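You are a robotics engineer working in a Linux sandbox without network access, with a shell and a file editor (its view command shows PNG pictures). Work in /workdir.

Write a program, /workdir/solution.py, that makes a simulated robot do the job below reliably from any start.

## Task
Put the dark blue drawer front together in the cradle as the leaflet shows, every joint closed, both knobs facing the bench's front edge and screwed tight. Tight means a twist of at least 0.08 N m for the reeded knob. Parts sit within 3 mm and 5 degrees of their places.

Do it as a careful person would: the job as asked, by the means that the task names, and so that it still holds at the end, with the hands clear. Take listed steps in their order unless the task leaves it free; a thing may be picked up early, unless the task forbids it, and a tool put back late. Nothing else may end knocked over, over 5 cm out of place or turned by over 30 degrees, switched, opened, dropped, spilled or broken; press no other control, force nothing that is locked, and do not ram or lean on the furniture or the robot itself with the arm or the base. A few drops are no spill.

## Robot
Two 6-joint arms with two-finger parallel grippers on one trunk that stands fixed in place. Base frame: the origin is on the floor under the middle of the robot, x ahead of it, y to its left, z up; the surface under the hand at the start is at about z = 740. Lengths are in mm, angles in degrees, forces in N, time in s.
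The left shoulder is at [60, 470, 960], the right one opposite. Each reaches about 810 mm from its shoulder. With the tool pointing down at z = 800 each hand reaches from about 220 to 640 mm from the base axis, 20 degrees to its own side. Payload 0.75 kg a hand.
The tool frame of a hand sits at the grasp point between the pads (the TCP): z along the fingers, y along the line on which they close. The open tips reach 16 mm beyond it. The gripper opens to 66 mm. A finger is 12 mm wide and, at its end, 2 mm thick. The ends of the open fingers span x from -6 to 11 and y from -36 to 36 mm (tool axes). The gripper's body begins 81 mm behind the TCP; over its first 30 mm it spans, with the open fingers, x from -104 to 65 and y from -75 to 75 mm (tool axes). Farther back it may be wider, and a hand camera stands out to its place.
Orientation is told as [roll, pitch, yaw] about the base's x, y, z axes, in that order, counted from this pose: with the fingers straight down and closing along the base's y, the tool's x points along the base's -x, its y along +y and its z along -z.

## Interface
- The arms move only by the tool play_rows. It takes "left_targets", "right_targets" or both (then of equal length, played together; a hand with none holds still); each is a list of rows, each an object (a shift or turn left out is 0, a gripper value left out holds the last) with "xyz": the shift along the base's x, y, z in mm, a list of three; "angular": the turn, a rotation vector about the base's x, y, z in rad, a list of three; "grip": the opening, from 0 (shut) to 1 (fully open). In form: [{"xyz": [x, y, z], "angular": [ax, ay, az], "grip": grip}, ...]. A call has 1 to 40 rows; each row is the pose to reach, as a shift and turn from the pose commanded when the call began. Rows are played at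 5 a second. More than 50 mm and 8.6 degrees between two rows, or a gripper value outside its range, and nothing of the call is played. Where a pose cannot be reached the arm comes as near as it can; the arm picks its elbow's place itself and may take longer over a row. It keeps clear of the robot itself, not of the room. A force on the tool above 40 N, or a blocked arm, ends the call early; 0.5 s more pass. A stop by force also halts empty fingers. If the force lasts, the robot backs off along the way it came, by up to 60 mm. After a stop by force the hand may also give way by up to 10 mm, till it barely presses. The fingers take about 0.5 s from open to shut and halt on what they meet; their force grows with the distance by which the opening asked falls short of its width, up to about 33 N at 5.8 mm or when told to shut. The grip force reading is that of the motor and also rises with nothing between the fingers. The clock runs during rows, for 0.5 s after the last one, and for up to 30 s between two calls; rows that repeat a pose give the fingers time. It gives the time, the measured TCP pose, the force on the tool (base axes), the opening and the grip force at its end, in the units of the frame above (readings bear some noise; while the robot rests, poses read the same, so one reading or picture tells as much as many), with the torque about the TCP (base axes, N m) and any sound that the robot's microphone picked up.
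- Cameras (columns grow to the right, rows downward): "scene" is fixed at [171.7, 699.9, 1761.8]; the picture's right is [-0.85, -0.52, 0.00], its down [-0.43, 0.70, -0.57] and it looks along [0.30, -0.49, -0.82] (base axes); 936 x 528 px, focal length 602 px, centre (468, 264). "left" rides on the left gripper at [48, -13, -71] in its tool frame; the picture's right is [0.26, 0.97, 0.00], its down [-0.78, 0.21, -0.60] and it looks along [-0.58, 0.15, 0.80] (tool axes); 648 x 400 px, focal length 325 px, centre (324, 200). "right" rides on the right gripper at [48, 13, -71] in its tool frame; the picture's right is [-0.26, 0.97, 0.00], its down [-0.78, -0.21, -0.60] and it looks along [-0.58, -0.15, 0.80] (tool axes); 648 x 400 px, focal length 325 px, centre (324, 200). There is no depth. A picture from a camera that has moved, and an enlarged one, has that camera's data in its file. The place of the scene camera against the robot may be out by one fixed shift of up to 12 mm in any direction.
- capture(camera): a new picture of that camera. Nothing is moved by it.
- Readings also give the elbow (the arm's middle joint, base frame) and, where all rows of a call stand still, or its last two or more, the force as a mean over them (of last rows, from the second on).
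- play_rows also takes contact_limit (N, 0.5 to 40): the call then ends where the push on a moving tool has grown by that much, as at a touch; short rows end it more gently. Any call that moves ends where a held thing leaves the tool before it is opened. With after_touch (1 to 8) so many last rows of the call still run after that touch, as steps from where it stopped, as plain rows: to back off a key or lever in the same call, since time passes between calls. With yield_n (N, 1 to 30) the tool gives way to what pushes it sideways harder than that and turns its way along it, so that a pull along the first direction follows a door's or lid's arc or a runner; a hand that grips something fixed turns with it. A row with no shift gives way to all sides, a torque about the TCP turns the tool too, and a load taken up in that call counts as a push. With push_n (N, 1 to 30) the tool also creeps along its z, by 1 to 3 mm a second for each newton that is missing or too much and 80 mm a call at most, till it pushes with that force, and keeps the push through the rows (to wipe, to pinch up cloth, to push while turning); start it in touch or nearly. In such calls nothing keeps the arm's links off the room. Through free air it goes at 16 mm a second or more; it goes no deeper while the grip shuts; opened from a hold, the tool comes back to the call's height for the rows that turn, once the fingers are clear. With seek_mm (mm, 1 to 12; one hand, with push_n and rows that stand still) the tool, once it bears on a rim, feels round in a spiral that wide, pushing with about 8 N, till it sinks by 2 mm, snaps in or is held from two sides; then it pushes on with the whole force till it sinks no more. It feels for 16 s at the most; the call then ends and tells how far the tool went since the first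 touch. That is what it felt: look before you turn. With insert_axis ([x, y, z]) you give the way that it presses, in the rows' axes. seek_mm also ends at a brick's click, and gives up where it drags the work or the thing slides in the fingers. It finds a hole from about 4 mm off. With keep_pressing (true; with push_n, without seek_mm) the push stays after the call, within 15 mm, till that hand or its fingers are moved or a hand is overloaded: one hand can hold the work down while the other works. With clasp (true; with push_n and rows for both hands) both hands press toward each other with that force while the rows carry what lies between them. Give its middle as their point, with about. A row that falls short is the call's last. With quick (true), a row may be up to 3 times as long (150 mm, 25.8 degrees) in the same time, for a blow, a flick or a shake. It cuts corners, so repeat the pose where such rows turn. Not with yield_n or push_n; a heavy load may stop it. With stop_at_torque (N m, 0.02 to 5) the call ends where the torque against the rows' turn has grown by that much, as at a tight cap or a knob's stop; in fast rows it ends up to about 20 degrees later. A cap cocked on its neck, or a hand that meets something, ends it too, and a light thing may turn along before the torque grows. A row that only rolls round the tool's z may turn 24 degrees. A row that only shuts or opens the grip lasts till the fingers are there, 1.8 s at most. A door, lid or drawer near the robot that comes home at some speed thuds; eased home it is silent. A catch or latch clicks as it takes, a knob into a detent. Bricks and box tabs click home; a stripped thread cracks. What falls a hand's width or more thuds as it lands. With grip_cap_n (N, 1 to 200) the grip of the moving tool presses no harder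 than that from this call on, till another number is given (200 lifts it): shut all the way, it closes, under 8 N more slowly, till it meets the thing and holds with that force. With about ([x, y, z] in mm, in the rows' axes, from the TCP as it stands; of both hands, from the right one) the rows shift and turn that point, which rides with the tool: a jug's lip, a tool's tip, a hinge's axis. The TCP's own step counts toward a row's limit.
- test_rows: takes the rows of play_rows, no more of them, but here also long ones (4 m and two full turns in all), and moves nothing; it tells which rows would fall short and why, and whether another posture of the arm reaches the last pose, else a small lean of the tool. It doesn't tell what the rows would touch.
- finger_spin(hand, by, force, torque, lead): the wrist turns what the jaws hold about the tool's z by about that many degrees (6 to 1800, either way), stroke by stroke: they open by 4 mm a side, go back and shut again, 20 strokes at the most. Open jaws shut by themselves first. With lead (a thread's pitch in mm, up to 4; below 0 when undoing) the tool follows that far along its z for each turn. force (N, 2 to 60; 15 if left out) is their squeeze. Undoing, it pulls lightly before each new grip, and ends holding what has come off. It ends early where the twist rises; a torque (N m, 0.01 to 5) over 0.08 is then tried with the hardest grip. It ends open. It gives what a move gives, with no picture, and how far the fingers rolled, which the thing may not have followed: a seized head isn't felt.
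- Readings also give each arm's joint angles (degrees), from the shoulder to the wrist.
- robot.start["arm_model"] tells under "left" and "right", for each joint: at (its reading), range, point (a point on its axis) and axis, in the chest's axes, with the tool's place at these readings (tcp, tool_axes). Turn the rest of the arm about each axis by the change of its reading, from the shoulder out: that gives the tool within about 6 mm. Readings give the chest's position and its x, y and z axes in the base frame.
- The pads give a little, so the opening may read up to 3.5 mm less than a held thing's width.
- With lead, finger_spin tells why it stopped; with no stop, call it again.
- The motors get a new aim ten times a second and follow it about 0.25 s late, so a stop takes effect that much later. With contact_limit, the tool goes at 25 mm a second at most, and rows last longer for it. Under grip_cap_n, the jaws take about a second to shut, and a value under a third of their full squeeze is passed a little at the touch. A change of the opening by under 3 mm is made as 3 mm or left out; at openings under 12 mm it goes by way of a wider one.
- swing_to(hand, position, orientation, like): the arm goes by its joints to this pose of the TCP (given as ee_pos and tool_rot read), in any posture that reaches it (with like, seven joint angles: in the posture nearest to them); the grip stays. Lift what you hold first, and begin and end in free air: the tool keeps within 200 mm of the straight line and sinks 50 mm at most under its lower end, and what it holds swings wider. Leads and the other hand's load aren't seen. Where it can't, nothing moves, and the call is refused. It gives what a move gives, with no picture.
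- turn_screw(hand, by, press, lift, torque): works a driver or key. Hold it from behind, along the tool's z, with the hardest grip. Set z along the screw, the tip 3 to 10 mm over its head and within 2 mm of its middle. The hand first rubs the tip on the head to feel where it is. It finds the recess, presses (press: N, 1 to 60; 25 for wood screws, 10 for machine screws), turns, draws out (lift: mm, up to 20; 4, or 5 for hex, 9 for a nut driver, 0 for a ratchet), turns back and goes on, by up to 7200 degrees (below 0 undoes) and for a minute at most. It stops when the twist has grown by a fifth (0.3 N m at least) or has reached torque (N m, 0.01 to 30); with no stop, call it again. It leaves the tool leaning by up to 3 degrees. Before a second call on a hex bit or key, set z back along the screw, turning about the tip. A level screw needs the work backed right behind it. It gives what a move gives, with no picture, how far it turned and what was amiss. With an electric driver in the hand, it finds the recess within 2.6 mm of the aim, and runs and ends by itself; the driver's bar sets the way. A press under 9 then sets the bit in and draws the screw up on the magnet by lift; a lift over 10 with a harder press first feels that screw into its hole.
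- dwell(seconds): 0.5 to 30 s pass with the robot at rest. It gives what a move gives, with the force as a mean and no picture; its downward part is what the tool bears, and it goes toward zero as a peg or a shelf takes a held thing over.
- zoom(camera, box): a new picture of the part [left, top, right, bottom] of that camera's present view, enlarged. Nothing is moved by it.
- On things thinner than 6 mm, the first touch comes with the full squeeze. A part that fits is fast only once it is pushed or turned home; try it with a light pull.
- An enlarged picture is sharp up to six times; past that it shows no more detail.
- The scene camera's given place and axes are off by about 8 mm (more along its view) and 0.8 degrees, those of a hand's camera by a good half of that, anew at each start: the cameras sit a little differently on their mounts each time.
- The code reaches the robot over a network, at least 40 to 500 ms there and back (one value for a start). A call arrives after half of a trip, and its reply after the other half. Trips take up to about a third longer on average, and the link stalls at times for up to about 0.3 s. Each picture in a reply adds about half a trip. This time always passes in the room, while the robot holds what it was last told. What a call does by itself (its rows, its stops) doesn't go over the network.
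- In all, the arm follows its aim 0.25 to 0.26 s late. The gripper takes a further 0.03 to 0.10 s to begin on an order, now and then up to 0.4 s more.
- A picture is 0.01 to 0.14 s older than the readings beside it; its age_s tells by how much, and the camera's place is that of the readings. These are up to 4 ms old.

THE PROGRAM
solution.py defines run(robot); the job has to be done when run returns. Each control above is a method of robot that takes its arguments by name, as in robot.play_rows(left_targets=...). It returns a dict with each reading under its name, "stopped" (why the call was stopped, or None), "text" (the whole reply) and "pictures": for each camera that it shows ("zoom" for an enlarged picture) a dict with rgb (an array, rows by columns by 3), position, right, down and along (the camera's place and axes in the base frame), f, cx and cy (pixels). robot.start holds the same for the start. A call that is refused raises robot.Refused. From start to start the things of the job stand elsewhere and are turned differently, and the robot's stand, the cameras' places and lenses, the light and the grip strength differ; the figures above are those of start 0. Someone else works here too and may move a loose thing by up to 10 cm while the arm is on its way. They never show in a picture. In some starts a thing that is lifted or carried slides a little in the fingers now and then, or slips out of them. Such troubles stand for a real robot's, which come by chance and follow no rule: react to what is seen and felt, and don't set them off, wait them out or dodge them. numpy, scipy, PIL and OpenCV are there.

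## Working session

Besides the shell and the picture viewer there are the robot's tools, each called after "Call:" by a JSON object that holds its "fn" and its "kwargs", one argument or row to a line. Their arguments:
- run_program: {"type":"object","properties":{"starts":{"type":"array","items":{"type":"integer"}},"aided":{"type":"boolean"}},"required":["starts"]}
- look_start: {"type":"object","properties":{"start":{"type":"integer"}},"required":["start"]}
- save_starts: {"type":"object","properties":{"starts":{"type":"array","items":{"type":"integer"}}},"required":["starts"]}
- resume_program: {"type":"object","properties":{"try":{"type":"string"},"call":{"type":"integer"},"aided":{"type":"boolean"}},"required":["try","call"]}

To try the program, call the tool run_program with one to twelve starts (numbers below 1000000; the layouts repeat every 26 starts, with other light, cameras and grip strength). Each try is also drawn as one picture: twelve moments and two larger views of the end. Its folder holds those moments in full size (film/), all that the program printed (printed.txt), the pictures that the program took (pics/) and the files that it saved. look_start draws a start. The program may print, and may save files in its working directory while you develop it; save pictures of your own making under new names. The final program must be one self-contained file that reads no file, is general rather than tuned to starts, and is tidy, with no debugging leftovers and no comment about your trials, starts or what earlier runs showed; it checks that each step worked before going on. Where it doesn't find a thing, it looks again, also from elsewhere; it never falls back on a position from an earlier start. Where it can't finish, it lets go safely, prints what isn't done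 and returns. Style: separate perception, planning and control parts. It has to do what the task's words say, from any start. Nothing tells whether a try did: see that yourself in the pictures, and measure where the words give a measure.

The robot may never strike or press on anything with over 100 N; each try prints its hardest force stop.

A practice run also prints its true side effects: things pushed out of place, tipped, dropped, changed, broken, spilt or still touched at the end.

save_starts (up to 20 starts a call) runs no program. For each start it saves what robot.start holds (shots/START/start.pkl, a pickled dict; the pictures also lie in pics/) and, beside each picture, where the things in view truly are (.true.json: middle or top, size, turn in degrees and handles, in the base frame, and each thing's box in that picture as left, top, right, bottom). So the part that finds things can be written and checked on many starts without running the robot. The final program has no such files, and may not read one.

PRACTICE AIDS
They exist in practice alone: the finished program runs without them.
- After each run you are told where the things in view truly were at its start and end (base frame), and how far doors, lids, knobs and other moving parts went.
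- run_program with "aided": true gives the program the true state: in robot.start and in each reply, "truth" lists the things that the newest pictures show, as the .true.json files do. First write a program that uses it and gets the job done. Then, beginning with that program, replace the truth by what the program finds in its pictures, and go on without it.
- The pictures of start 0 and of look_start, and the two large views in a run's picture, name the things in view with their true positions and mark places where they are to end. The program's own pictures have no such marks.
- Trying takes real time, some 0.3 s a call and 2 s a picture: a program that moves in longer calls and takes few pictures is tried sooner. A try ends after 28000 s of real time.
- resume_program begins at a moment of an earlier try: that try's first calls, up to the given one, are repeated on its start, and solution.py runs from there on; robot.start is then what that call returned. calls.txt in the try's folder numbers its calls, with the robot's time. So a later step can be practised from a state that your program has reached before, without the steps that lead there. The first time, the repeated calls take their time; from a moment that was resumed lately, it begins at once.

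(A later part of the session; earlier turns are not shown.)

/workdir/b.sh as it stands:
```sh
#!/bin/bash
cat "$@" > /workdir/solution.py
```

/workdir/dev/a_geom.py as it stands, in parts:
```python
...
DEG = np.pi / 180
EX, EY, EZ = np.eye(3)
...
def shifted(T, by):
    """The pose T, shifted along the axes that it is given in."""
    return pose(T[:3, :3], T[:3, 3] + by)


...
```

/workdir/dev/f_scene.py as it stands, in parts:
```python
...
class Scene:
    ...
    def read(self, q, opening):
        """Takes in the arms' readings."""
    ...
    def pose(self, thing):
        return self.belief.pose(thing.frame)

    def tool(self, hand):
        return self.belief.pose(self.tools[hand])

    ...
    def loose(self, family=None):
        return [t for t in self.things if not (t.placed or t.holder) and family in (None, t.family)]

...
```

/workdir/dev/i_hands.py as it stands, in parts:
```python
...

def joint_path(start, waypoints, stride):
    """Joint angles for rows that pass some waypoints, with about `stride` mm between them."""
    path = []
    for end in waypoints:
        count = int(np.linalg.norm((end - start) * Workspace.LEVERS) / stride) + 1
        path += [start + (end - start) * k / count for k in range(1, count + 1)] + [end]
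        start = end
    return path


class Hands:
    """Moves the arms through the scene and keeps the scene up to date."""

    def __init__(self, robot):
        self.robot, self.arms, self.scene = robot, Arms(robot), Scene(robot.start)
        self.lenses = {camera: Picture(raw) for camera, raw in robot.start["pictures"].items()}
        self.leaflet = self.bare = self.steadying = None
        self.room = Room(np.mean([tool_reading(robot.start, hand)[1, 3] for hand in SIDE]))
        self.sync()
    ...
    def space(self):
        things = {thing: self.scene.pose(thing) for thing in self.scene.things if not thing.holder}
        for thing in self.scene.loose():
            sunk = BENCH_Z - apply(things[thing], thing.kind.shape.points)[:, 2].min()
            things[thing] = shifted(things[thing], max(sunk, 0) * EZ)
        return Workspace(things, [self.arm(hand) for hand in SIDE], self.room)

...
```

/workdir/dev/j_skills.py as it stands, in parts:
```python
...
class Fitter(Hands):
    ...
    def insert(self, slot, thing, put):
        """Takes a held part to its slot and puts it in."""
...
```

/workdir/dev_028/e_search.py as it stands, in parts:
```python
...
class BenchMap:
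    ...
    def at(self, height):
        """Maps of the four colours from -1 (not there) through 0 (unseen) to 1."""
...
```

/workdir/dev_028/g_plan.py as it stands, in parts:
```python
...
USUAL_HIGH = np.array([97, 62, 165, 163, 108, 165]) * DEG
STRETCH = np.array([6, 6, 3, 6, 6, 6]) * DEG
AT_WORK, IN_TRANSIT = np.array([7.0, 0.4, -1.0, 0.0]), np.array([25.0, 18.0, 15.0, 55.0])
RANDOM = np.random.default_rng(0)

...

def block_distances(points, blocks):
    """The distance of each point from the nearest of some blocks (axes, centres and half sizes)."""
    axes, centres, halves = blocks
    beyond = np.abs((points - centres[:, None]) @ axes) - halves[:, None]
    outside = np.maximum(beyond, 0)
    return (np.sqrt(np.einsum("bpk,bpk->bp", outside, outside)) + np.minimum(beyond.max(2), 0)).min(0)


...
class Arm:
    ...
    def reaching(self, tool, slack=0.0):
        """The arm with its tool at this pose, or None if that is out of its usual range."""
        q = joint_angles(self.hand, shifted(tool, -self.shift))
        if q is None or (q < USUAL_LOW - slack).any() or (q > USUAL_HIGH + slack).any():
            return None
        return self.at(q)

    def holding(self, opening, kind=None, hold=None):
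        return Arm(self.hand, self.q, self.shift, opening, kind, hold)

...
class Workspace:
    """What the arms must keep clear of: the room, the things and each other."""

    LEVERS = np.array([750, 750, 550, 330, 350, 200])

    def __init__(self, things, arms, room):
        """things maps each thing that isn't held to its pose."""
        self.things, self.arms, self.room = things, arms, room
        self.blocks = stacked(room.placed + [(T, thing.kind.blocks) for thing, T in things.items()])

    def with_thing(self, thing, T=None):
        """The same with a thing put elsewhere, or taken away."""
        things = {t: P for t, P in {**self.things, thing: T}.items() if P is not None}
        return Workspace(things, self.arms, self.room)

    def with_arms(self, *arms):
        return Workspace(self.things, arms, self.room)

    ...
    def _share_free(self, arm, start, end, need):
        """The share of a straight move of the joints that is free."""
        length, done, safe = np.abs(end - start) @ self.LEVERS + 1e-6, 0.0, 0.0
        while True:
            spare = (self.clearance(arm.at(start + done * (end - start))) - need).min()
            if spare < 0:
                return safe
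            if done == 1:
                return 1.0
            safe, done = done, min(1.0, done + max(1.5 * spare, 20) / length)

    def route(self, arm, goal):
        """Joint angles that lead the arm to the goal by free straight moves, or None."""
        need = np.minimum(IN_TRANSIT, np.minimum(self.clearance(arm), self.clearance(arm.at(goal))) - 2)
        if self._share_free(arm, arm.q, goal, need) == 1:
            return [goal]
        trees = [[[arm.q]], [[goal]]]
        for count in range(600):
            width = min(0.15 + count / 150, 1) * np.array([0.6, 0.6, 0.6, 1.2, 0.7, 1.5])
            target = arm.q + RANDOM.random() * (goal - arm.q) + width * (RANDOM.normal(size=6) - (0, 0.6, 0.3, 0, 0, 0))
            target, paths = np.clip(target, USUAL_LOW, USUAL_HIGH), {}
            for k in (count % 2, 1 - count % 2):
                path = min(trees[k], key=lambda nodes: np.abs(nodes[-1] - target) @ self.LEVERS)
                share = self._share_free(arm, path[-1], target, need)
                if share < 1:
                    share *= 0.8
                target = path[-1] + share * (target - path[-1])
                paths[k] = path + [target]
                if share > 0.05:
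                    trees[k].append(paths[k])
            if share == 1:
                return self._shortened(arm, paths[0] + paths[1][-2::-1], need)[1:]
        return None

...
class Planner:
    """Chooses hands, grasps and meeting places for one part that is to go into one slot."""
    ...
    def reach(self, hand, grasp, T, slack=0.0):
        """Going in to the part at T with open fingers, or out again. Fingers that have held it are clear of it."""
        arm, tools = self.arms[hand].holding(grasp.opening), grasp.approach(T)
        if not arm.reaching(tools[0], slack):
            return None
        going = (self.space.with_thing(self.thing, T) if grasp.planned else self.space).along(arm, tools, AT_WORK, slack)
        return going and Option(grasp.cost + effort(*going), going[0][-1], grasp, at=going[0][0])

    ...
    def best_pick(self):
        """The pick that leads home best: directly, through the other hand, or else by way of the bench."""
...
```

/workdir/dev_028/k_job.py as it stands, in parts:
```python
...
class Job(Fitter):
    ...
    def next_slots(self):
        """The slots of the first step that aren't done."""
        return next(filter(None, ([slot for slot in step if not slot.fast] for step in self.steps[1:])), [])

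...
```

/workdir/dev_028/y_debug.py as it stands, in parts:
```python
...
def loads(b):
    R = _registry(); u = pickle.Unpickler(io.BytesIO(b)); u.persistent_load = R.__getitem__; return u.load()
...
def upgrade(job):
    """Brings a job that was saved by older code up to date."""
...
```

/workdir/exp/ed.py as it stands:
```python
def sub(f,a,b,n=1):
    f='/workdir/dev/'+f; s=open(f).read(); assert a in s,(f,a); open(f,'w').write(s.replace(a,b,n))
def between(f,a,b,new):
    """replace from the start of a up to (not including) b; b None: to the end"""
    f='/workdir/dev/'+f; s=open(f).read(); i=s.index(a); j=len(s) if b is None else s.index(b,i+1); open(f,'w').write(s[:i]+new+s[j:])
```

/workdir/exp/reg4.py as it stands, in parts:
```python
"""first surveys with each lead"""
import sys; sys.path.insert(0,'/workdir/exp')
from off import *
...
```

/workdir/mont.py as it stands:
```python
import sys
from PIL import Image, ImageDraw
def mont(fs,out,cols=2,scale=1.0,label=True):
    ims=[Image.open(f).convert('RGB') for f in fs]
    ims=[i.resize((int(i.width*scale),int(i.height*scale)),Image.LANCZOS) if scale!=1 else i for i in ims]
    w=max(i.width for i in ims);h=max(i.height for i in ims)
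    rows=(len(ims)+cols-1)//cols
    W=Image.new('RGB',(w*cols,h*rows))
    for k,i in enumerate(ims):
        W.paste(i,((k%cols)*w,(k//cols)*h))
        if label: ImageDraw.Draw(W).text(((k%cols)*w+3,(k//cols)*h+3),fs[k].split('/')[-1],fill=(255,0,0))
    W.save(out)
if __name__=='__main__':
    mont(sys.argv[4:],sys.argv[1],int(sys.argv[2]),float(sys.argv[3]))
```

```bash
cd /workdir && cat > exp/x1.py <<'EOF'
"""routes of a carry from a state: where does the load go?"""
import sys; sys.path.insert(0,'/workdir/exp')
from off import *
job=upgrade(loads(open(sys.argv[1],'rb').read())); S=job.scene
slots=job.next_slots(); sp=job.space()
thing=[t for t in S.loose() if t.kind is slots[0].kind][0]
P=Planner(sp,thing,slots[0]); o=P.best_pick(); print(S.pose(thing)[:3,3],o.arm.hand,o.arm.q/DEG)
put=P.put(o.arm.hand,o.grasp)
arm=o.arm.reaching(shifted(S.pose(thing)@o.grasp.tool,45*EZ),0.2).holding(o.grasp.width,thing.kind,o.grasp.hold)
sp2=sp.with_thing(thing).with_arms()
for k in range(int(sys.argv[2])):
    t0=time.time(); r=sp2.route(arm,put.arm.q); dt=time.time()-t0
    path=joint_path(arm.q,r,38); pts=np.array([(arm.at(q).tool@arm.hold)[:3,3] for q in path])
    print('%.1fs'%dt,len(r),len(path),'max x %.0f z %.0f'%(pts[:,0].max(),pts[:,2].max()),' '.join(str(p.round().astype(int)) for p in pts[::max(len(pts)//8,1)]))
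EOF
python3 exp/x1.py runs/028_start65/state0296_t375.60.pkl 6; python3 mont.py /tmp/a.png 2 0.8 runs/028_start65/survey0323.jpg 2>/dev/null; ls runs/028_start65/pics | sed -n 150,200p | tr '\n' ' '
```

```text
[ 573.98 -272.97  749.82] right [  8.8   55.85  50.88  30.46  82.52 -98.6 ]
0.3s 2 40 max x 633 z 1075 [ 574 -276  794] [ 585 -293  808] [ 606 -297  850] [ 627 -279  913] [ 633 -235  988] [ 613 -171 1062] [ 577 -122 1058] [ 517  -62 1030]
0.5s 3 41 max x 628 z 1013 [ 574 -277  792] [ 585 -296  798] [ 611 -303  835] [ 627 -290  876] [ 622 -254  915] [ 605 -200  955] [ 580 -148  982] [ 530  -79 1004] [ 473  -26 1013]
0.3s 2 41 max x 607 z 1061 [ 575 -274  801] [ 586 -277  847] [ 599 -275  915] [ 607 -265 1002] [ 604 -250 1059] [ 596 -217 1055] [ 575 -159 1052] [ 529  -85 1037] [ 473  -26 1013]
0.5s 3 41 max x 596 z 1013 [ 574 -274  797] [ 581 -282  820] [ 594 -283  856] [ 595 -270  881] [ 595 -238  919] [ 592 -207  950] [ 573 -150  985] [ 528  -81 1008] [ 473  -26 1013]
0.3s 2 40 max x 615 z 1013 [ 574 -279  796] [ 582 -308  817] [ 601 -332  864] [ 614 -335  907] [ 615 -300  935] [ 608 -240  968] [ 579 -161  996] [ 522  -74 1012]
0.3s 2 39 max x 617 z 1013 [ 571 -281  792] [ 568 -316  793] [ 575 -349  814] [ 590 -372  851] [ 609 -378  901] [ 616 -350  930] [ 614 -284  959] [ 595 -205  985] [ 555 -122 1004] [ 492  -44 1012]
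177_left.png 181_right.json 181_right.png 182_left.json 182_left.png 184_right.json 184_right.png 185_left.json 185_left.png 191_right.json 191_right.png 192_left.json 192_left.png 196_right.json 196_right.png 200_right.json 200_right.png 201_zoom.json 201_zoom.png 204_right.json 204_right.png 205_zoom.json 205_zoom.png 208_right.json 208_right.png 209_zoom.json 209_zoom.png 212_right.json 212_right.png 213_zoom.json 213_zoom.png 215_right.json 215_right.png 216_zoom.json 216_zoom.png 218_right.json 218_right.png 219_zoom.json 219_zoom.png 224_right.json 224_right.png 225_left.json 225_left.png 228_left.json 228_left.png 230_left.json 230_left.png 235_left.json 235_left.png 238_left.json 238_left.png 
```

```bash
cd /workdir && cat > /tmp/e1.py <<'EOF'
import sys; sys.path.insert(0,'/workdir/exp')
from ed import *
between('i_hands.py','def joint_path(','class Hands:','')
sub('g_plan.py','''def block_distances(''','''def joint_path(start, waypoints, stride):
    """Joint angles for rows that pass some waypoints, with about `stride` mm between them."""
    path = []
    for end in waypoints:
        count = int(np.linalg.norm((end - start) * LEVERS) / stride) + 1
        path += [start + (end - start) * k / count for k in range(1, count + 1)] + [end]
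        start = end
    return path


def block_distances(''')
sub('g_plan.py','''    LEVERS = np.array([750, 750, 550, 330, 350, 200])

''','')
sub('g_plan.py','''STRETCH = np.array([6, 6, 3, 6, 6, 6]) * DEG
''','''STRETCH = np.array([6, 6, 3, 6, 6, 6]) * DEG
LEVERS = np.array([750, 750, 550, 330, 350, 200])
''')
p='/workdir/dev/g_plan.py'; s=open(p).read().replace('self.LEVERS','LEVERS').replace('Workspace.LEVERS','LEVERS'); open(p,'w').write(s)
sub('g_plan.py','''            return [goal]
        trees = [[[arm.q]], [[goal]]]
''','''            return [goal]
        routes = itertools.takewhile(bool, (self._detour(arm, goal, need) for _ in range(5 if arm.kind else 2)))
        return min(routes, key=lambda route: self._risk(arm, route), default=None)

    @staticmethod
    def _risk(arm, route):
        """A cost for a route's length, the more so where a load that slips out would fall far or out of reach."""
        x, _, z = np.array([arm.at(q).tool[:3, 3] for q in joint_path(arm.q, route, 50)]).T
        return (1 + np.maximum(np.abs(x - 460) - 100, 0) / 40 + np.maximum(z - 900, 0) / 150).sum()

    def _detour(self, arm, goal, need):
        """A way round what is in between, found by growing a random tree from each end."""
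        trees = [[[arm.q]], [[goal]]]
''')
EOF
python3 /tmp/e1.py; grep -n LEVERS dev/*.py | cut -c1-120; python3 exp/x1.py runs/028_start65/state0296_t375.60.pkl 4; ./b.sh dev/[a-k]_*.py; python3 exp/names.py; cat dev/z_run.py
```

```text
dev/g_plan.py:10:LEVERS = np.array([750, 750, 550, 330, 350, 200])
dev/g_plan.py:24:        count = int(np.linalg.norm((end - start) * LEVERS) / stride) + 1
dev/g_plan.py:182:        length, done, safe = np.abs(end - start) @ LEVERS + 1e-6, 0.0, 0.0
dev/g_plan.py:213:                path = min(trees[k], key=lambda nodes: np.abs(nodes[-1] - target) @ LEVERS)
dev/g_plan.py:642:            cost = distance / 200 + strain(there.q) + np.abs(there.q - arm.q) @ LEVERS / 2500
[ 573.98 -272.97  749.82] right [  8.8   55.85  50.88  30.46  82.52 -98.6 ]
1.8s 3 41 max x 596 z 1013 [ 574 -274  797] [ 581 -282  820] [ 594 -283  856] [ 595 -270  881] [ 595 -238  919] [ 592 -207  950] [ 573 -150  985] [ 528  -81 1008] [ 473  -26 1013]
1.3s 2 40 max x 596 z 1021 [ 572 -277  800] [ 570 -300  838] [ 576 -322  898] [ 583 -330  946] [ 593 -305  967] [ 595 -249  994] [ 574 -168 1015] [ 521  -77 1020]
1.6s 3 40 max x 601 z 1013 [ 573 -273  797] [ 578 -275  821] [ 589 -270  860] [ 595 -277  885] [ 601 -258  926] [ 596 -218  957] [ 571 -149  990] [ 518  -70 1010]
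1.3s 2 39 max x 593 z 1013 [ 575 -274  803] [ 580 -278  844] [ 586 -282  894] [ 585 -289  892] [ 588 -288  904] [ 593 -270  927] [ 592 -232  956] [ 578 -176  984] [ 545 -109 1004] [ 490  -42 1013]
used once: ['BORDER_CONSTANT', 'BORDER_REPLICATE', 'OPENBLAS_NUM_THREADS']
no such method: []
long lines 2 lines 3199
def run(robot):
    import traceback
    robot,job=restore(robot)
    try:
        job=upgrade(job or Job(robot)); job.SETBACKS=7; job.PIECES_OF_WORK=36
        job.carry_out(); say("END",job.report()); print(job.report())
    except Exception:
        say("CRASH",traceback.format_exc()[-900:]); print(traceback.format_exc().strip().split("\n")[-1]); checkpoint(job)
```

```bash
cd /workdir && ./b.sh dev/[a-z]_*.py && rm -rf dev_029 && cp -r dev dev_029 && python3 -c "
import ast;ast.parse(open('/workdir/solution.py').read())" && df -h /workdir | tail -1
```

```text
/dev/vda        252G   18G   64G  22% /
```

Call:
{"fn": "run_program", "kwargs": {
  "starts": [79,81,82,85,87,89,90,92,94,96,98,100],
  "aided": true
}}

```text
start 79: the program ran to its end; ended at 1096 s after 824 calls; force stops 0; side effects: none; picture: runs/029_start79/film.png
truly, at the start (base frame, mm): frame rail middle [387.0, 77.0, 762.0], turned -87.0 degrees; frame rail middle [307.0, 30.0, 750.0], turned -91.0 degrees; frame stile middle [332.0, 392.0, 750.0], turned 1.0 degrees; frame muntin middle [438.0, 382.0, 750.0], turned 31.0 degrees; frame stile middle [566.0, 349.0, 750.0], turned 29.0 degrees; infill panel middle [494.0, 74.0, 762.0], turned -173.0 degrees; infill panel middle [588.0, -144.0, 758.0], turned 125.0 degrees; reeded knob middle [377.0, 525.0, 754.0], turned 35.0 degrees; reeded knob middle [424.0, -332.0, 754.0], turned 141.0 degrees
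truly, at the end (base frame, mm): frame rail middle [472.0, 91.0, 774.0], turned -90.0 degrees; frame rail middle [472.0, 91.0, 920.0], turned -90.0 degrees; frame stile middle [472.0, 249.0, 847.0], turned -90.0 degrees; frame muntin middle [472.0, 91.0, 847.0], turned -90.0 degrees; frame stile middle [472.0, -66.0, 847.0], turned 90.0 degrees; infill panel middle [466.0, 171.0, 846.0], turned -90.0 degrees; infill panel middle [466.0, 13.0, 846.0], turned -90.0 degrees; reeded knob middle [453.0, 171.0, 846.0], turned 90.0 degrees; reeded knob middle [453.0, 13.0, 846.0], turned -90.0 degrees
Setback: the upright isn't where it should be
Setback: there is no way for the left arm
The drawer front is done.

start 81: the program ran to its end; ended at 1289 s after 741 calls; force stops 0; side effects: none; picture: runs/029_start81/film.png
truly, at the start (base frame, mm): frame rail middle [417.0, 59.0, 762.0], turned -89.0 degrees; frame rail middle [340.0, 62.0, 750.0], turned -96.0 degrees; frame stile middle [311.0, 400.0, 750.0], turned -5.0 degrees; frame muntin middle [395.0, 405.0, 750.0], turned -2.0 degrees; frame stile middle [507.0, 419.0, 750.0], turned -24.0 degrees; infill panel middle [365.0, -213.0, 764.0], turned -90.0 degrees; infill panel middle [581.0, -137.0, 758.0], turned -123.0 degrees; reeded knob middle [509.0, 564.0, 754.0], turned -40.0 degrees; reeded knob middle [431.0, -416.0, 754.0], turned 140.0 degrees; leaflet middle [732.0, 324.0, 873.0], turned -80.0 degrees
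truly, at the end (base frame, mm): frame rail middle [471.0, 91.0, 774.0], turned -90.0 degrees; frame rail middle [472.0, 91.0, 920.0], turned -90.0 degrees; frame stile middle [472.0, -66.0, 847.0], turned 90.0 degrees; frame muntin middle [472.0, 91.0, 847.0], turned 90.0 degrees; frame stile middle [472.0, 249.0, 847.0], turned -90.0 degrees; infill panel middle [466.0, 12.0, 846.0], turned -90.0 degrees; infill panel middle [465.0, 170.0, 846.0], turned -90.0 degrees; reeded knob middle [453.0, 170.0, 846.0], turned -90.0 degrees; reeded knob middle [453.0, 12.0, 846.0], turned 90.0 degrees
Setback: the panel isn't where it should be
The drawer front is done.

start 82: the program ran to its end; ended at 1198 s after 788 calls; force stops 0; side effects: none; picture: runs/029_start82/film.png
truly, at the start (base frame, mm): frame rail middle [557.0, -73.0, 762.0], turned 87.0 degrees; frame rail middle [356.0, -45.0, 750.0], turned -83.0 degrees; frame stile middle [339.0, 284.0, 750.0], turned 0.0 degrees; frame muntin middle [451.0, 267.0, 750.0], turned -1.0 degrees; frame stile middle [521.0, 235.0, 750.0], turned -5.0 degrees; infill panel middle [340.0, -318.0, 763.0], turned 91.0 degrees; infill panel middle [567.0, -399.0, 761.0], turned -108.0 degrees; reeded knob middle [316.0, 431.0, 754.0], turned 92.0 degrees; reeded knob middle [344.0, -445.0, 754.0], turned -93.0 degrees
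truly, at the end (base frame, mm): frame rail middle [471.0, -61.0, 774.0], turned 90.0 degrees; frame rail middle [472.0, -61.0, 920.0], turned -90.0 degrees; frame stile middle [472.0, -219.0, 847.0], turned 90.0 degrees; frame muntin middle [472.0, -61.0, 847.0], turned 90.0 degrees; frame stile middle [472.0, 96.0, 847.0], turned -90.0 degrees; infill panel middle [465.0, 18.0, 846.0], turned -90.0 degrees; infill panel middle [465.0, -140.0, 846.0], turned 90.0 degrees; reeded knob middle [453.0, 18.0, 846.0], turned 90.0 degrees; reeded knob middle [453.0, -140.0, 846.0], turned -90.0 degrees
Setback: the upright isn't where it should be
Setback: the panel isn't where it should be
Setback: the rail isn't where it should be
Setback: the rail isn't where it should be
The drawer front is done.

start 85: the program ran to its end; ended at 1061 s after 725 calls; force stops 0; side effects: none; picture: runs/029_start85/film.png
truly, at the start (base frame, mm): frame rail middle [435.0, 2.0, 762.0], turned -91.0 degrees; frame rail middle [366.0, 44.0, 750.0], turned -91.0 degrees; frame stile middle [388.0, 325.0, 750.0], turned -6.0 degrees; frame muntin middle [461.0, 335.0, 750.0], turned -4.0 degrees; frame stile middle [552.0, 334.0, 750.0], turned 13.0 degrees; infill panel middle [415.0, -263.0, 764.0], turned -90.0 degrees; infill panel middle [577.0, -331.0, 759.0], turned -177.0 degrees; reeded knob middle [392.0, 538.0, 754.0], turned 125.0 degrees; reeded knob middle [420.0, -407.0, 754.0], turned 89.0 degrees
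truly, at the end (base frame, mm): frame rail middle [522.0, 39.0, 774.0], turned -90.0 degrees; frame rail middle [521.0, 39.0, 920.0], turned -90.0 degrees; frame stile middle [522.0, -118.0, 847.0], turned 90.0 degrees; frame muntin middle [521.0, 39.0, 847.0], turned -90.0 degrees; frame stile middle [521.0, 197.0, 847.0], turned -90.0 degrees; infill panel middle [515.0, -40.0, 846.0], turned -90.0 degrees; infill panel middle [515.0, 119.0, 846.0], turned -90.0 degrees; reeded knob middle [502.0, 118.0, 846.0], turned 90.0 degrees; reeded knob middle [503.0, -40.0, 846.0], turned -89.0 degrees
The drawer front is done.

start 87: the program ran to its end; ended at 1146 s after 884 calls; force stops 0; side effects: none; picture: runs/029_start87/film.png
truly, at the start (base frame, mm): frame rail middle [395.0, 163.0, 762.0], turned 91.0 degrees; frame rail middle [327.0, 151.0, 750.0], turned -89.0 degrees; frame stile middle [315.0, 439.0, 750.0], turned 7.0 degrees; frame muntin middle [395.0, 437.0, 750.0], turned -1.0 degrees; frame stile middle [477.0, 463.0, 750.0], turned -2.0 degrees; infill panel middle [400.0, -155.0, 764.0], turned -118.0 degrees; infill panel middle [580.0, -102.0, 759.0], turned 8.0 degrees; reeded knob middle [337.0, 638.0, 754.0], turned -62.0 degrees; reeded knob middle [451.0, -320.0, 754.0], turned 112.0 degrees; leaflet middle [632.0, 497.0, 873.0], turned -91.0 degrees
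truly, at the end (base frame, mm): frame rail middle [472.0, 139.0, 774.0], turned -90.0 degrees; frame rail middle [472.0, 139.0, 920.0], turned -90.0 degrees; frame stile middle [472.0, 296.0, 847.0], turned -90.0 degrees; frame muntin middle [472.0, 139.0, 847.0], turned -90.0 degrees; frame stile middle [472.0, -19.0, 847.0], turned 90.0 degrees; infill panel middle [465.0, 61.0, 846.0], turned -90.0 degrees; infill panel middle [465.0, 218.0, 846.0], turned -90.0 degrees; reeded knob middle [453.0, 218.0, 846.0], turned 91.0 degrees; reeded knob middle [453.0, 61.0, 846.0], turned -90.0 degrees; leaflet middle [632.0, 497.0, 873.0], turned -91.0 degrees
The drawer front is done.

start 89: the program ran to its end; ended at 1104 s after 700 calls; force stops 0; side effects: none; picture: runs/029_start89/film.png
truly, at the start (base frame, mm): frame rail middle [403.0, 101.0, 762.0], turned -96.0 degrees; frame rail middle [310.0, 117.0, 750.0], turned -88.0 degrees; frame stile middle [330.0, 413.0, 750.0], turned -8.0 degrees; frame muntin middle [412.0, 427.0, 750.0], turned 8.0 degrees; frame stile middle [510.0, 419.0, 750.0], turned -24.0 degrees; infill panel middle [538.0, -282.0, 760.0], turned 100.0 degrees; infill panel middle [604.0, 65.0, 750.0], turned 12.0 degrees; reeded knob middle [475.0, 590.0, 754.0], turned -144.0 degrees; reeded knob middle [329.0, -455.0, 754.0], turned -138.0 degrees; leaflet middle [780.0, 386.0, 873.0], turned -78.0 degrees
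truly, at the end (base frame, mm): frame rail middle [471.0, 91.0, 774.0], turned -90.0 degrees; frame rail middle [472.0, 92.0, 920.0], turned -90.0 degrees; frame stile middle [472.0, 249.0, 847.0], turned -90.0 degrees; frame muntin middle [472.0, 91.0, 847.0], turned -90.0 degrees; frame stile middle [472.0, -66.0, 847.0], turned 90.0 degrees; infill panel middle [465.0, 14.0, 846.0], turned -90.0 degrees; infill panel middle [465.0, 171.0, 846.0], turned 90.0 degrees; reeded knob middle [453.0, 171.0, 846.0], turned -90.0 degrees; reeded knob middle [453.0, 14.0, 846.0], turned -90.0 degrees
Setback: the upright isn't where it should be
The drawer front is done.

start 90: the program ran to its end; ended at 1122 s after 820 calls; force stops 0; side effects: none; picture: runs/029_start90/film.png
truly, at the start (base frame, mm): frame rail middle [390.0, 29.0, 762.0], turned -91.0 degrees; frame rail middle [317.0, -26.0, 750.0], turned -93.0 degrees; frame stile middle [319.0, 309.0, 750.0], turned -8.0 degrees; frame muntin middle [483.0, 321.0, 750.0], turned -1.0 degrees; frame stile middle [551.0, 324.0, 750.0], turned 4.0 degrees; infill panel middle [530.0, -320.0, 764.0], turned -4.0 degrees; infill panel middle [522.0, -20.0, 760.0], turned -79.0 degrees; reeded knob middle [491.0, 447.0, 754.0], turned 180.0 degrees; reeded knob middle [576.0, -420.0, 754.0], turned -84.0 degrees
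truly, at the end (base frame, mm): frame rail middle [472.0, -10.0, 774.0], turned -90.0 degrees; frame rail middle [472.0, -11.0, 920.0], turned -90.0 degrees; frame stile middle [472.0, -168.0, 847.0], turned 90.0 degrees; frame muntin middle [472.0, -11.0, 847.0], turned -90.0 degrees; frame stile middle [472.0, 147.0, 847.0], turned -90.0 degrees; infill panel middle [466.0, 67.0, 846.0], turned 90.0 degrees; infill panel middle [466.0, -89.0, 846.0], turned 90.0 degrees; reeded knob middle [453.0, 67.0, 846.0], turned 90.0 degrees; reeded knob middle [453.0, -89.0, 846.0], turned 91.0 degrees
Setback: the right arm can't reach
The drawer front is done.

start 92: the program ran to its end; ended at 1017 s after 677 calls; force stops 0; side effects: none; picture: runs/029_start92/film.png
truly, at the start (base frame, mm): frame rail middle [394.0, 23.0, 762.0], turned -90.0 degrees; frame rail middle [326.0, 55.0, 750.0], turned -91.0 degrees; frame stile middle [315.0, 367.0, 750.0], turned -8.0 degrees; frame muntin middle [462.0, 421.0, 750.0], turned -24.0 degrees; frame stile middle [562.0, 315.0, 750.0], turned 4.0 degrees; infill panel middle [371.0, -278.0, 760.0], turned 96.0 degrees; infill panel middle [603.0, -169.0, 757.0], turned -60.0 degrees; reeded knob middle [391.0, 595.0, 754.0], turned -68.0 degrees; reeded knob middle [562.0, -327.0, 754.0], turned 48.0 degrees; leaflet middle [770.0, 338.0, 873.0], turned -86.0 degrees
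truly, at the end (base frame, mm): frame rail middle [471.0, 91.0, 774.0], turned -90.0 degrees; frame rail middle [472.0, 91.0, 920.0], turned -90.0 degrees; frame stile middle [472.0, 249.0, 847.0], turned -90.0 degrees; frame muntin middle [472.0, 91.0, 847.0], turned -90.0 degrees; frame stile middle [472.0, -66.0, 847.0], turned 90.0 degrees; infill panel middle [465.0, 13.0, 846.0], turned 90.0 degrees; infill panel middle [465.0, 171.0, 846.0], turned -90.0 degrees; reeded knob middle [453.0, 171.0, 846.0], turned -90.0 degrees; reeded knob middle [453.0, 13.0, 846.0], turned -90.0 degrees
Setback: the upright isn't where it should be
The drawer front is done.

start 94: the program ran to its end; ended at 979 s after 722 calls; force stops 0; side effects: none; picture: runs/029_start94/film.png
truly, at the start (base frame, mm): frame rail middle [393.0, 62.0, 762.0], turned -94.0 degrees; frame rail middle [313.0, 112.0, 750.0], turned -92.0 degrees; frame stile middle [343.0, 398.0, 750.0], turned -3.0 degrees; frame muntin middle [421.0, 448.0, 750.0], turned -7.0 degrees; frame stile middle [532.0, 366.0, 750.0], turned 15.0 degrees; infill panel middle [365.0, -213.0, 764.0], turned -90.0 degrees; infill panel middle [570.0, -189.0, 761.0], turned 100.0 degrees; reeded knob middle [468.0, 593.0, 754.0], turned -141.0 degrees; reeded knob middle [327.0, -320.0, 754.0], turned -168.0 degrees; leaflet middle [734.0, 353.0, 873.0], turned -78.0 degrees
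truly, at the end (base frame, mm): frame rail middle [471.0, 91.0, 774.0], turned -90.0 degrees; frame rail middle [472.0, 92.0, 920.0], turned -90.0 degrees; frame stile middle [472.0, -66.0, 847.0], turned 90.0 degrees; frame muntin middle [472.0, 91.0, 847.0], turned -90.0 degrees; frame stile middle [471.0, 249.0, 847.0], turned -90.0 degrees; infill panel middle [465.0, 13.0, 846.0], turned -90.0 degrees; infill panel middle [465.0, 170.0, 846.0], turned 90.0 degrees; reeded knob middle [453.0, 170.0, 846.0], turned 90.0 degrees; reeded knob middle [453.0, 13.0, 846.0], turned 90.0 degrees
The drawer front is done.

start 96: the program ran to its end; ended at 1233 s after 784 calls; force stops 0; side effects: none; picture: runs/029_start96/film.png
truly, at the start (base frame, mm): frame rail middle [389.0, 127.0, 762.0], turned -90.0 degrees; frame rail middle [320.0, 105.0, 750.0], turned -93.0 degrees; frame stile middle [307.0, 418.0, 750.0], turned 0.0 degrees; frame muntin middle [391.0, 420.0, 750.0], turned 10.0 degrees; frame stile middle [491.0, 388.0, 750.0], turned -1.0 degrees; infill panel middle [460.0, -204.0, 764.0], turned 4.0 degrees; infill panel middle [615.0, 53.0, 750.0], turned 130.0 degrees; reeded knob middle [322.0, 531.0, 754.0], turned 39.0 degrees; reeded knob middle [331.0, -314.0, 754.0], turned -2.0 degrees; leaflet middle [675.0, 398.0, 873.0], turned -100.0 degrees
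truly, at the end (base frame, mm): frame rail middle [472.0, 91.0, 774.0], turned -90.0 degrees; frame rail middle [472.0, 91.0, 920.0], turned -90.0 degrees; frame stile middle [472.0, -66.0, 847.0], turned 90.0 degrees; frame muntin middle [472.0, 91.0, 847.0], turned -90.0 degrees; frame stile middle [472.0, 249.0, 847.0], turned -90.0 degrees; infill panel middle [466.0, 13.0, 846.0], turned 90.0 degrees; infill panel middle [466.0, 171.0, 846.0], turned -90.0 degrees; reeded knob middle [453.0, 171.0, 846.0], turned 90.0 degrees; reeded knob middle [453.0, 13.0, 846.0], turned 90.0 degrees; leaflet middle [675.0, 398.0, 873.0], turned -100.0 degrees
The drawer front is done.

start 98: the program ran to its end; ended at 950 s after 585 calls; force stops 0; side effects: none; picture: runs/029_start98/film.png
truly, at the start (base frame, mm): frame rail middle [394.0, -3.0, 762.0], turned -91.0 degrees; frame rail middle [324.0, 2.0, 750.0], turned -94.0 degrees; frame stile middle [318.0, 274.0, 750.0], turned 3.0 degrees; frame muntin middle [416.0, 267.0, 750.0], turned 1.0 degrees; frame stile middle [507.0, 285.0, 750.0], turned 6.0 degrees; infill panel middle [365.0, -313.0, 764.0], turned -90.0 degrees; infill panel middle [462.0, -470.0, 750.0], turned -22.0 degrees; reeded knob middle [511.0, 437.0, 754.0], turned -14.0 degrees; reeded knob middle [587.0, -122.0, 754.0], turned 123.0 degrees; leaflet middle [653.0, 363.0, 873.0], turned -90.0 degrees
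truly, at the end (base frame, mm): frame rail middle [472.0, -9.0, 774.0], turned -90.0 degrees; frame rail middle [324.0, 2.0, 750.0], turned -94.0 degrees; frame stile middle [461.0, 243.0, 763.0], turned -5.0 degrees; frame muntin middle [414.0, 267.0, 750.0], turned 1.0 degrees; frame stile middle [513.0, 274.0, 750.0], turned 9.0 degrees; infill panel middle [365.0, -313.0, 764.0], turned -90.0 degrees; infill panel middle [462.0, -470.0, 750.0], turned -22.0 degrees; reeded knob middle [511.0, 437.0, 754.0], turned -14.0 degrees; reeded knob middle [582.0, -220.0, 754.0], turned 120.0 degrees; leaflet middle [653.0, 363.0, 873.0], turned -90.0 degrees
Setback: the knob isn't where it should be
Setback: the upright isn't where it should be
Setback: not found: upright
Setback: not found: upright
Setback: not found: upright
Setback: not found: upright
Setback: the upright isn't where it should be
Not done: bottom rail, left stile, right stile, muntin, left panel, right panel, top rail, left knob, right knob

start 100: the program ran to its end; ended at 991 s after 729 calls; force stops 0; side effects: none; picture: runs/029_start100/film.png
truly, at the start (base frame, mm): frame rail middle [387.0, 83.0, 762.0], turned -91.0 degrees; frame rail middle [316.0, 51.0, 750.0], turned -90.0 degrees; frame stile middle [314.0, 365.0, 750.0], turned -5.0 degrees; frame muntin middle [398.0, 365.0, 750.0], turned 9.0 degrees; frame stile middle [499.0, 415.0, 750.0], turned 7.0 degrees; infill panel middle [365.0, -213.0, 764.0], turned -90.0 degrees; infill panel middle [603.0, 58.0, 750.0], turned -171.0 degrees; reeded knob middle [378.0, 576.0, 754.0], turned 165.0 degrees; reeded knob middle [419.0, -369.0, 754.0], turned 92.0 degrees
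truly, at the end (base frame, mm): frame rail middle [471.0, 91.0, 774.0], turned -90.0 degrees; frame rail middle [472.0, 91.0, 920.0], turned -90.0 degrees; frame stile middle [472.0, -66.0, 847.0], turned 90.0 degrees; frame muntin middle [472.0, 91.0, 847.0], turned -90.0 degrees; frame stile middle [472.0, 249.0, 847.0], turned -90.0 degrees; infill panel middle [466.0, 13.0, 846.0], turned -90.0 degrees; infill panel middle [465.0, 171.0, 846.0], turned 90.0 degrees; reeded knob middle [453.0, 171.0, 846.0], turned 90.0 degrees; reeded knob middle [453.0, 13.0, 846.0], turned 90.0 degrees; leaflet middle [706.0, 469.0, 873.0], turned -94.0 degrees
The drawer front is done.
```

```bash
cd /workdir; grep -n -E "SETBACK|PICK|INSERT|LAY|PASS|!|survey" runs/029_start98/log.txt | cut -c1-330 | head -50; cat dev/e_search.py
```

```text
1:[11 10] survey tied 8 of 8 ra8[327   8 751] ra11[397   4 763] pa16[ 472 -464  744] pa19[ 372 -307  759] cr22[476  -3 740] kn26[ 592 -112  739] mu36[416 274 749] mu43[318 280 750] mu49[508 293 749] kn69[509 447 740] [] 12s
6:[18 34] PICK rail 11 right w20 at[  0. -32.  12.] z[ 0.   0.3 -1. ] x[0.  1.  0.3] cost 1.4 q [ 49.  41.  76.  11.  52. 133.] bottom rail
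12:[29 50] INSERT bottom rail right cost 0.6 q [ 42.  53.  49.  12.  69. 128.]
33:[56 79] PICK knob 26 right w30 at[-30.  -1.  -2.] z[0.9 0.2 0.3] x[ 0.3 -0.5 -0.8] cost 7.3 q [35. 54. 52. -3. 54. 10.] None
35:[58 86] SETBACK Lost("the knob isn't where it should be") ['fill', 'clear_away', 'pick', 'close_on', 'find', 'expect']
37:[73 109] survey tied 8 of 8 ra8[325  10 750] ra11[475   0 774] pa16[ 471 -461  743] pa19[ 371 -305  757] cr22[474   0 740] mu36[415 276 749] st43[316 282 750] st49[506 295 749] kn79[ 587 -209  740] kn83[507 449 740] [] 3s
39:[74 113] PICK upright 43 left w45 at[-7.  0. -8.] z[0.9 0.  0.5] x[-0.5  0.   0.9] cost 0.7 q [ 18.  11. 140.  57.  30.  61.] left stile
45:[85 130] INSERT left stile left cost 0.0 q [ 55.  25. 111. -95.  49. 130.]
238:[420 347]   ! play_rows stopped in row 3 (left hand): the held thing left the tool; the commanded pose is now the measured one | stopped in row 3 (left hand): the held thing left the tool; the commanded pose is now the measured one
239:[420 347] SETBACK Lost("the upright isn't where it should be") ['fill', 'deliver', 'insert', 'fit', 'draw_back', 'glide', 'follow']
241:[435 372] survey tied 8 of 8 ra8[321  11 750] ra11[472   0 774] pa16[ 462 -462  743] pa19[ 364 -305  758] cr22[470  -1 740] mu36[412 277 750] kn79[ 581 -211  740] kn83[508 448 740] ['upright'] 43s
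242:[445 412] survey tied 14 of 14 ra8[322  11 750] pa16[ 464 -462  743] pa19[ 365 -304  757] cr22[471   0 740] mu36[412 277 750] kn83[507 447 740] ra721[470   0 774] kn1173[ 582 -211  740] ['upright'] 135s
243:[455 457] survey tied 20 of 20 ra8[322  11 749] pa16[ 464 -462  743] pa19[ 365 -304  757] cr22[470   0 740] mu36[412 277 750] kn83[507 448 740] ra721[470   0 774] kn1173[ 582 -210  740] ['upright'] 127s
244:[455 457] SETBACK Setback('not found: upright') ['take_stock', 'survey']
246:[470 503] survey tied 8 of 8 ra8[322  10 749] pa16[ 464 -462  744] pa19[ 365 -305  758] cr22[470   0 740] mu36[411 276 749] kn83[506 448 740] ra721[470   0 773] kn1173[ 582 -211  740] ['upright'] 48s
247:[480 543] survey tied 14 of 14 ra8[322  10 748] pa16[ 464 -463  743] pa19[ 365 -305  757] cr22[470  -1 740] mu36[411 276 749] kn83[506 447 740] ra721[471  -1 772] kn1173[ 581 -211  741] mu2193[517 296 736] ['upright'] 73s
248:[490 589] survey tied 20 of 20 ra8[322   9 748] pa16[ 464 -464  743] pa19[ 366 -306  757] cr22[471  -2 740] mu36[412 275 749] kn83[507 445 739] ra721[471  -2 773] kn1173[ 582 -212  741] mu2193[517 294 736] ['upright'] 117s
249:[490 589] SETBACK Setback('not found: upright') ['take_stock', 'survey']
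251:[505 634] survey tied 8 of 8 ra8[322   8 749] pa16[ 463 -465  744] pa19[ 364 -307  757] cr22[471  -3 740] mu36[413 274 749] kn83[508 445 740] ra721[471  -3 773] kn1173[ 582 -214  741] mu2193[517 293 737] ['upright'] 46s
252:[515 674] survey tied 14 of 14 ra8[323   8 748] pa16[ 464 -465  744] pa19[ 365 -307  757] cr22[471  -3 740] mu36[413 274 749] kn83[508 444 739] ra721[471  -3 772] kn1173[ 581 -214  741] mu2193[517 293 737] ['upright'] 61s
253:[525 720] survey tied 20 of 20 ra8[322   8 748] pa16[ 464 -464  744] pa19[ 366 -307  757] cr22[471  -3 740] mu36[412 274 749] kn83[507 445 739] ra721[471  -2 772] kn1173[ 582 -213  740] mu2193[516 293 737] ['upright'] 114s
254:[525 720] SETBACK Setback('not found: upright') ['take_stock', 'survey']
256:[540 765] survey tied 8 of 8 ra8[321   9 749] pa16[ 464 -464  744] pa19[ 365 -307  757] cr22[470  -2 740] mu36[412 275 748] kn83[506 447 739] ra721[471  -2 772] kn1173[ 582 -213  740] mu2193[515 294 737] ['upright'] 27s
257:[550 802] survey tied 14 of 14 ra8[321   9 749] pa16[ 464 -463  744] pa19[ 365 -306  757] cr22[469  -2 740] mu36[410 275 749] kn83[504 447 738] ra721[470  -1 772] kn1173[ 581 -211  741] mu2193[513 295 737] ['upright'] 47s
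258:[560 848] survey tied 20 of 20 ra8[320   8 749] pa16[ 464 -464  744] pa19[ 364 -307  757] cr22[469  -2 740] mu36[410 274 749] kn83[504 446 738] ra721[469  -2 773] kn1173[ 581 -213  741] mu2193[512 294 737] ['upright'] 114s
259:[560 848] SETBACK Setback('not found: upright') ['take_stock', 'survey']
261:[575 893] survey tied 8 of 8 ra8[319   8 749] pa16[ 463 -464  744] pa19[ 363 -307  758] cr22[468  -3 740] mu36[409 274 749] kn83[503 446 739] ra721[468  -2 773] kn1173[ 581 -212  740] mu2193[511 294 738] mu5219[455 252 761] [] 31s
264:[578 928] PICK upright 2193 left w20 at[  2.  -4. -28.] z[-0.2  0.8  0.6] x[ 0.   0.6 -0.8] cost 9.0 q [  -0.   32.  107.   56.   42. -121.] None
267:[583 940] SETBACK Lost("the upright isn't where it should be") ['fill', 'clear_away', 'pick', 'close_on', 'find', 'expect']


# ======================================================================================
# Perception: finding things anywhere on the bench
# ======================================================================================


def silhouette(picture, camera, placed):
    """A mask of the pixels that some (pose, shape) pairs cover."""
    mask = np.zeros(picture.size[::-1], np.uint8)
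    for T, shape in placed:
        for solid in shape.solids:
            points = apply(inverse(camera) @ T, solid.points)
            a, b = points[solid.edges[:, 0]], points[solid.edges[:, 1]]
            cut = (a[:, 2] < 20) != (b[:, 2] < 20)
            share = (20 - a[cut, 2:]) / (b[cut, 2:] - a[cut, 2:])
            points = np.vstack([points[points[:, 2] >= 20], a[cut] + share * (b[cut] - a[cut])])
            if len(points) > 2:
                pixels = np.clip(picture.pixels(np.eye(4), points)[0], -30000, 30000).astype(np.int32)
                cv2.fillConvexPoly(mask, cv2.convexHull(pixels), 1)
    return mask


class BenchMap:
    """Some pictures laid over the bench: at a chosen height, where it shows paint, wood, brass or paper."""

    CELL = 3.0
    XS, YS = np.arange(BENCH_FRONT - 30, 830, CELL), np.arange(-780, 820, CELL)

    def __init__(self, sights):
        """Each sight is a picture, its camera's pose and the mask of what hides the bench in it."""
        self.layers, self.maps = [], {}
        grid = self._grid(BENCH_Z)[15::6, ::6]
        for picture, camera, hidden in sights:
            free = 1 - cv2.dilate(hidden, np.ones((7, 7), np.uint8))
            pixels, depth = picture.pixels(camera, grid)
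            pixels = pixels[picture.shows(pixels) & (depth > 0)].astype(int)
            pixels = pixels[free[pixels[:, 1], pixels[:, 0]] > 0]
            if len(pixels) > 5:
                colours = self._colours(picture.channels, picture.channels[pixels[:, 1], pixels[:, 0]])
                self.layers.append((picture, camera, colours * free[..., None]))

    @staticmethod
    def _colours(channels, samples):
        bench = np.median(samples[samples[:, 0] >= np.median(samples[:, 0])], axis=0)
        light = channels[..., 0] / bench[0]
        warmth = channels[..., 1] / (channels[..., 0] + 0.02) - bench[1] / (bench[0] + 0.02)
        green = channels[..., 2] / (channels[..., 0] + 0.02) - bench[2] / (bench[0] + 0.02)
        paint = np.clip((-warmth - 0.1) / 0.1, 0, 1) * (light < 0.8) * (green < 0.15)
        wood = np.clip((warmth - 0.12) / 0.1, 0, 1) * (light > 0.35)
        brass = np.clip((warmth - 0.55) / 0.2, 0, 1) * (light > 0.1)
        paper = np.clip(-warmth / 0.07, 0, 1)
        layers = paint, wood * (1 - brass), np.maximum(brass, 0.6 * wood), paper, np.ones_like(light)
        return np.dstack(layers).astype(np.float32)

    def _grid(self, height):
        return np.stack([*np.meshgrid(self.XS, self.YS, indexing="ij"), np.full((len(self.XS), len(self.YS)), height)], -1)

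    def at(self, height):
        """Maps of the four colours from -1 (not there) through 0 (unseen) to 1."""
        if height not in self.maps:
            grid, total = self._grid(height), 0
            for picture, camera, colours in self.layers:
                pixels, depth = picture.pixels(camera, grid)
                steepness = (camera[2, 3] - height) / np.linalg.norm(grid - camera[:3, 3], axis=-1)
                weight = (depth > 0) * np.maximum(steepness, 0) ** 4 * np.minimum(picture.f / np.abs(depth), 1)
                total = total + weight[..., None] * cv2.remap(colours, pixels.astype(np.float32), None, cv2.INTER_LINEAR)
            total = total + np.zeros((*grid.shape[:2], 5))
            self.maps[height] = ((2 * total[..., :4] - total[..., 4:]) / (total[..., 4:] + 0.003)).astype(np.float32)
        return self.maps[height]

    def bare(self, footprints):
        """Where the bench was seen with nothing on it or near, or nothing but things with these outlines."""
        colour, known = self.at(BENCH_Z + 10)[..., :3].max(-1), np.zeros((len(self.XS), len(self.YS)), np.uint8)
        for points in footprints:
            cv2.fillConvexPoly(known, cv2.convexHull(self.cells(points)[:, ::-1].astype(np.int32)), 1)
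        near = cv2.dilate(known, np.ones((15, 15), np.uint8)) > 0
        return cv2.erode(((colour < -0.3) | (near & (colour < 0.3)) | (known > 0)).astype(np.uint8), np.ones((5, 5), np.uint8))

    @classmethod
    def cells(cls, points):
        return ((points[:, :2] - (cls.XS[0], cls.YS[0])) / cls.CELL).astype(int)

    def leaflet(self):
        """The pose of the leaflet's lower edge at which its sheet covers the most paper; None if there is too little."""
        def marks(places):
            turn, scores = places[:, 2:] * DEG, 0
            points = np.dstack([places[:, :1] + np.cos(turn) * x - np.sin(turn) * y,
                                places[:, 1:2] + np.sin(turn) * x + np.cos(turn) * y, 0 * turn + z + BENCH_Z])
            for picture, camera, colours in self.layers:
                pixels, depth = picture.pixels(camera, points.astype(np.float32))
                paper = cv2.blur(colours[..., 3] - 0.35 * colours[..., 4], (7, 7))
                scores = scores + (cv2.remap(paper, pixels.astype(np.float32), None, cv2.INTER_LINEAR) * (depth > 0)) @ weights
            return scores

        grid = np.array(list(itertools.product([0], np.arange(-250, 251, 25) * 1.0, np.arange(-37, 335, 24.7))))
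        inside = (np.abs(grid[:, 1]) < SHEET[0] / 2) & (np.abs(grid[:, 2] - SHEET[1] / 2) < SHEET[1] / 2)
        (x, y, z), weights = SHEET_LEAN @ grid.T, np.where(inside, 1, -1) / inside.sum()
        places = np.array(list(itertools.product(range(480, 860, 30), range(-690, 700, 45), range(-30, 31, 12))), float)
        for scale in (1, 0.5, 0.25, 0.12):
            best = places[np.argsort(-marks(places))[:4]]
            places = np.vstack([place + scale * np.array([15, 22, 6]) * (np.indices((3, 3, 3)).reshape(3, -1).T - 1)
                                for place in best])
        scores = marks(places)
        x, y, turn = places[scores.argmax()]
        return pose(rot_z(turn * DEG) @ SHEET_LEAN, (x, y, BENCH_Z)) if scores.max() > 0.35 else None

    def match(self, pattern, count):
        """The best few (score, pose) pairs of a pattern."""
        values = self.at(pattern.height)[..., pattern.colour]
        rows, columns = np.nonzero(cv2.erode(values, np.ones((3, 3))) > 0.3)
        if not len(rows):
            return []
        border = pattern.reach // 2
        top, left = max(rows.min() - border, 0), max(columns.min() - border, 0)
        values = values[top:rows.max() + border + 1, left:columns.max() + border + 1]
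        scores = np.array([cv2.filter2D(values, -1, kernel, borderType=cv2.BORDER_CONSTANT)
                           for kernel in pattern.kernels])
        best, turn, found = scores.max(0), scores.argmax(0), []
        for _ in range(count):
            i, j = np.unravel_index(best.argmax(), best.shape)
            place = pose(rot_z(pattern.turns[turn[i, j]]), (self.XS[top + i], self.YS[left + j], BENCH_Z))
            found.append((best[i, j], place @ pattern.rest))
            cv2.circle(best, (int(j), int(i)), int(pattern.apart / self.CELL), -1.0, -1)
        return found


class Pattern:
    """What a thing shows from above when it rests in some way: patches of its colour, and a rim without."""

    def __init__(self, kind, attitude, lift, height, colour, patches, turns, apart, least=0.4):
        self.kind, self.colour, self.apart, self.least = kind, colour, apart, least
        self.rest, self.height, self.turns = pose(attitude, lift * EZ), BENCH_Z + height, np.array(turns) * DEG
        self.reach = int(max(np.hypot(abs(x) + a / 2 + 12, abs(y) + b / 2 + 12) for x, y, a, b in patches) / BenchMap.CELL)
        ticks = np.arange(-self.reach, self.reach + 1) * BenchMap.CELL
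        xs, ys = np.meshgrid(ticks, ticks, indexing="ij")
        self.kernels = [self._kernel(xs * np.cos(t) + ys * np.sin(t), ys * np.cos(t) - xs * np.sin(t), patches)
                        for t in self.turns]

    @staticmethod
    def _kernel(xs, ys, patches):
        def area(x, y, a, b):
            cover = (np.clip((a / 2 - np.abs(xs - x)) / BenchMap.CELL + 0.5, 0, 1)
                     * np.clip((b / 2 - np.abs(ys - y)) / BenchMap.CELL + 0.5, 0, 1))
            return cover / cover.sum()

        kernel = 0
        for x, y, a, b in patches:
            rim = sum(area(x + s * (a / 2 + 6), y, 8, b) + area(x, y + s * (b / 2 + 6), a, 8) for s in (-1, 1))
            kernel = kernel + (area(x, y, a - 2, b - 2) / 2 - rim / 8) / len(patches)
        return kernel.astype(np.float32)


PATTERNS = {
    "cradle": [Pattern(CRADLE, np.eye(3), 0, 34, 1,
                       [(0, s * 190, 60, 20) for s in (-1, 1)]
                       + [(t * 20.5, s * 125, 20, 70) for s in (-1, 1) for t in (-1, 1)], range(-40, 41, 2), 100, 0.15)],
    "rail": [Pattern(RAIL, np.eye(3), 22.5, 45, 0, [(0, 0, 20, 360)], range(-90, 90, 2), 25),
             Pattern(RAIL, FACE_UP, 10, 20, 0, [(0, 0, 45, 360)], range(-90, 90, 2), 40)],
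    "panel": [Pattern(PANEL, FACE_UP, 10, 14, 0, [(0, 0, 118, 130)], range(-90, 90, 4), 80)],
    "upright": [Pattern(MUNTIN, FACE_UP, 10, 20, 0, [(0, 0, 100, 45)], range(-90, 90, 5), 40),
                Pattern(MUNTIN, rot_x(np.pi / 2), 22.5, 45, 0, [(0, 0, 20, 100)], range(-90, 90, 5), 25)],
    "knob": [Pattern(KNOB, FACE_UP, 0, 20, 2, [(0, 0, 26, 26)], (0, 45), 25)],
}


def tumbled(kind, T):
    """The poses in which a part that has fallen would show from above much as it does at T."""
    def on_bench(there):
        return shifted(there, (BENCH_Z - apply(there, kind.shape.points)[:, 2].min()) * EZ)

    if kind is KNOB:
        attitudes = [FACE_UP, FACE_DOWN] + [rot_z(turn * DEG) @ TOPPLED for turn in range(0, 360, 30)]
        return [on_bench(pose(R, apply(T, -16 * EX) + 16 * R[:, 0])) for R in attitudes]
    level = np.flatnonzero(np.abs(T[2, :3]) < 0.5)
    spans = np.ptp(kind.shape.points, axis=0)[level[::-1]]
    rises = sorted(itertools.product((0, -20, 20, -40, 40), repeat=2), key=np.linalg.norm)[1:]
    leans = np.arcsin(np.clip(rises / spans, -0.8, 0.8)) @ np.eye(3)[level]
    return [on_bench(T @ pose(rotation(lean))) for lean in leans] + [shifted(T, lift * EZ) for lift in (20, 40, 57)]
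```

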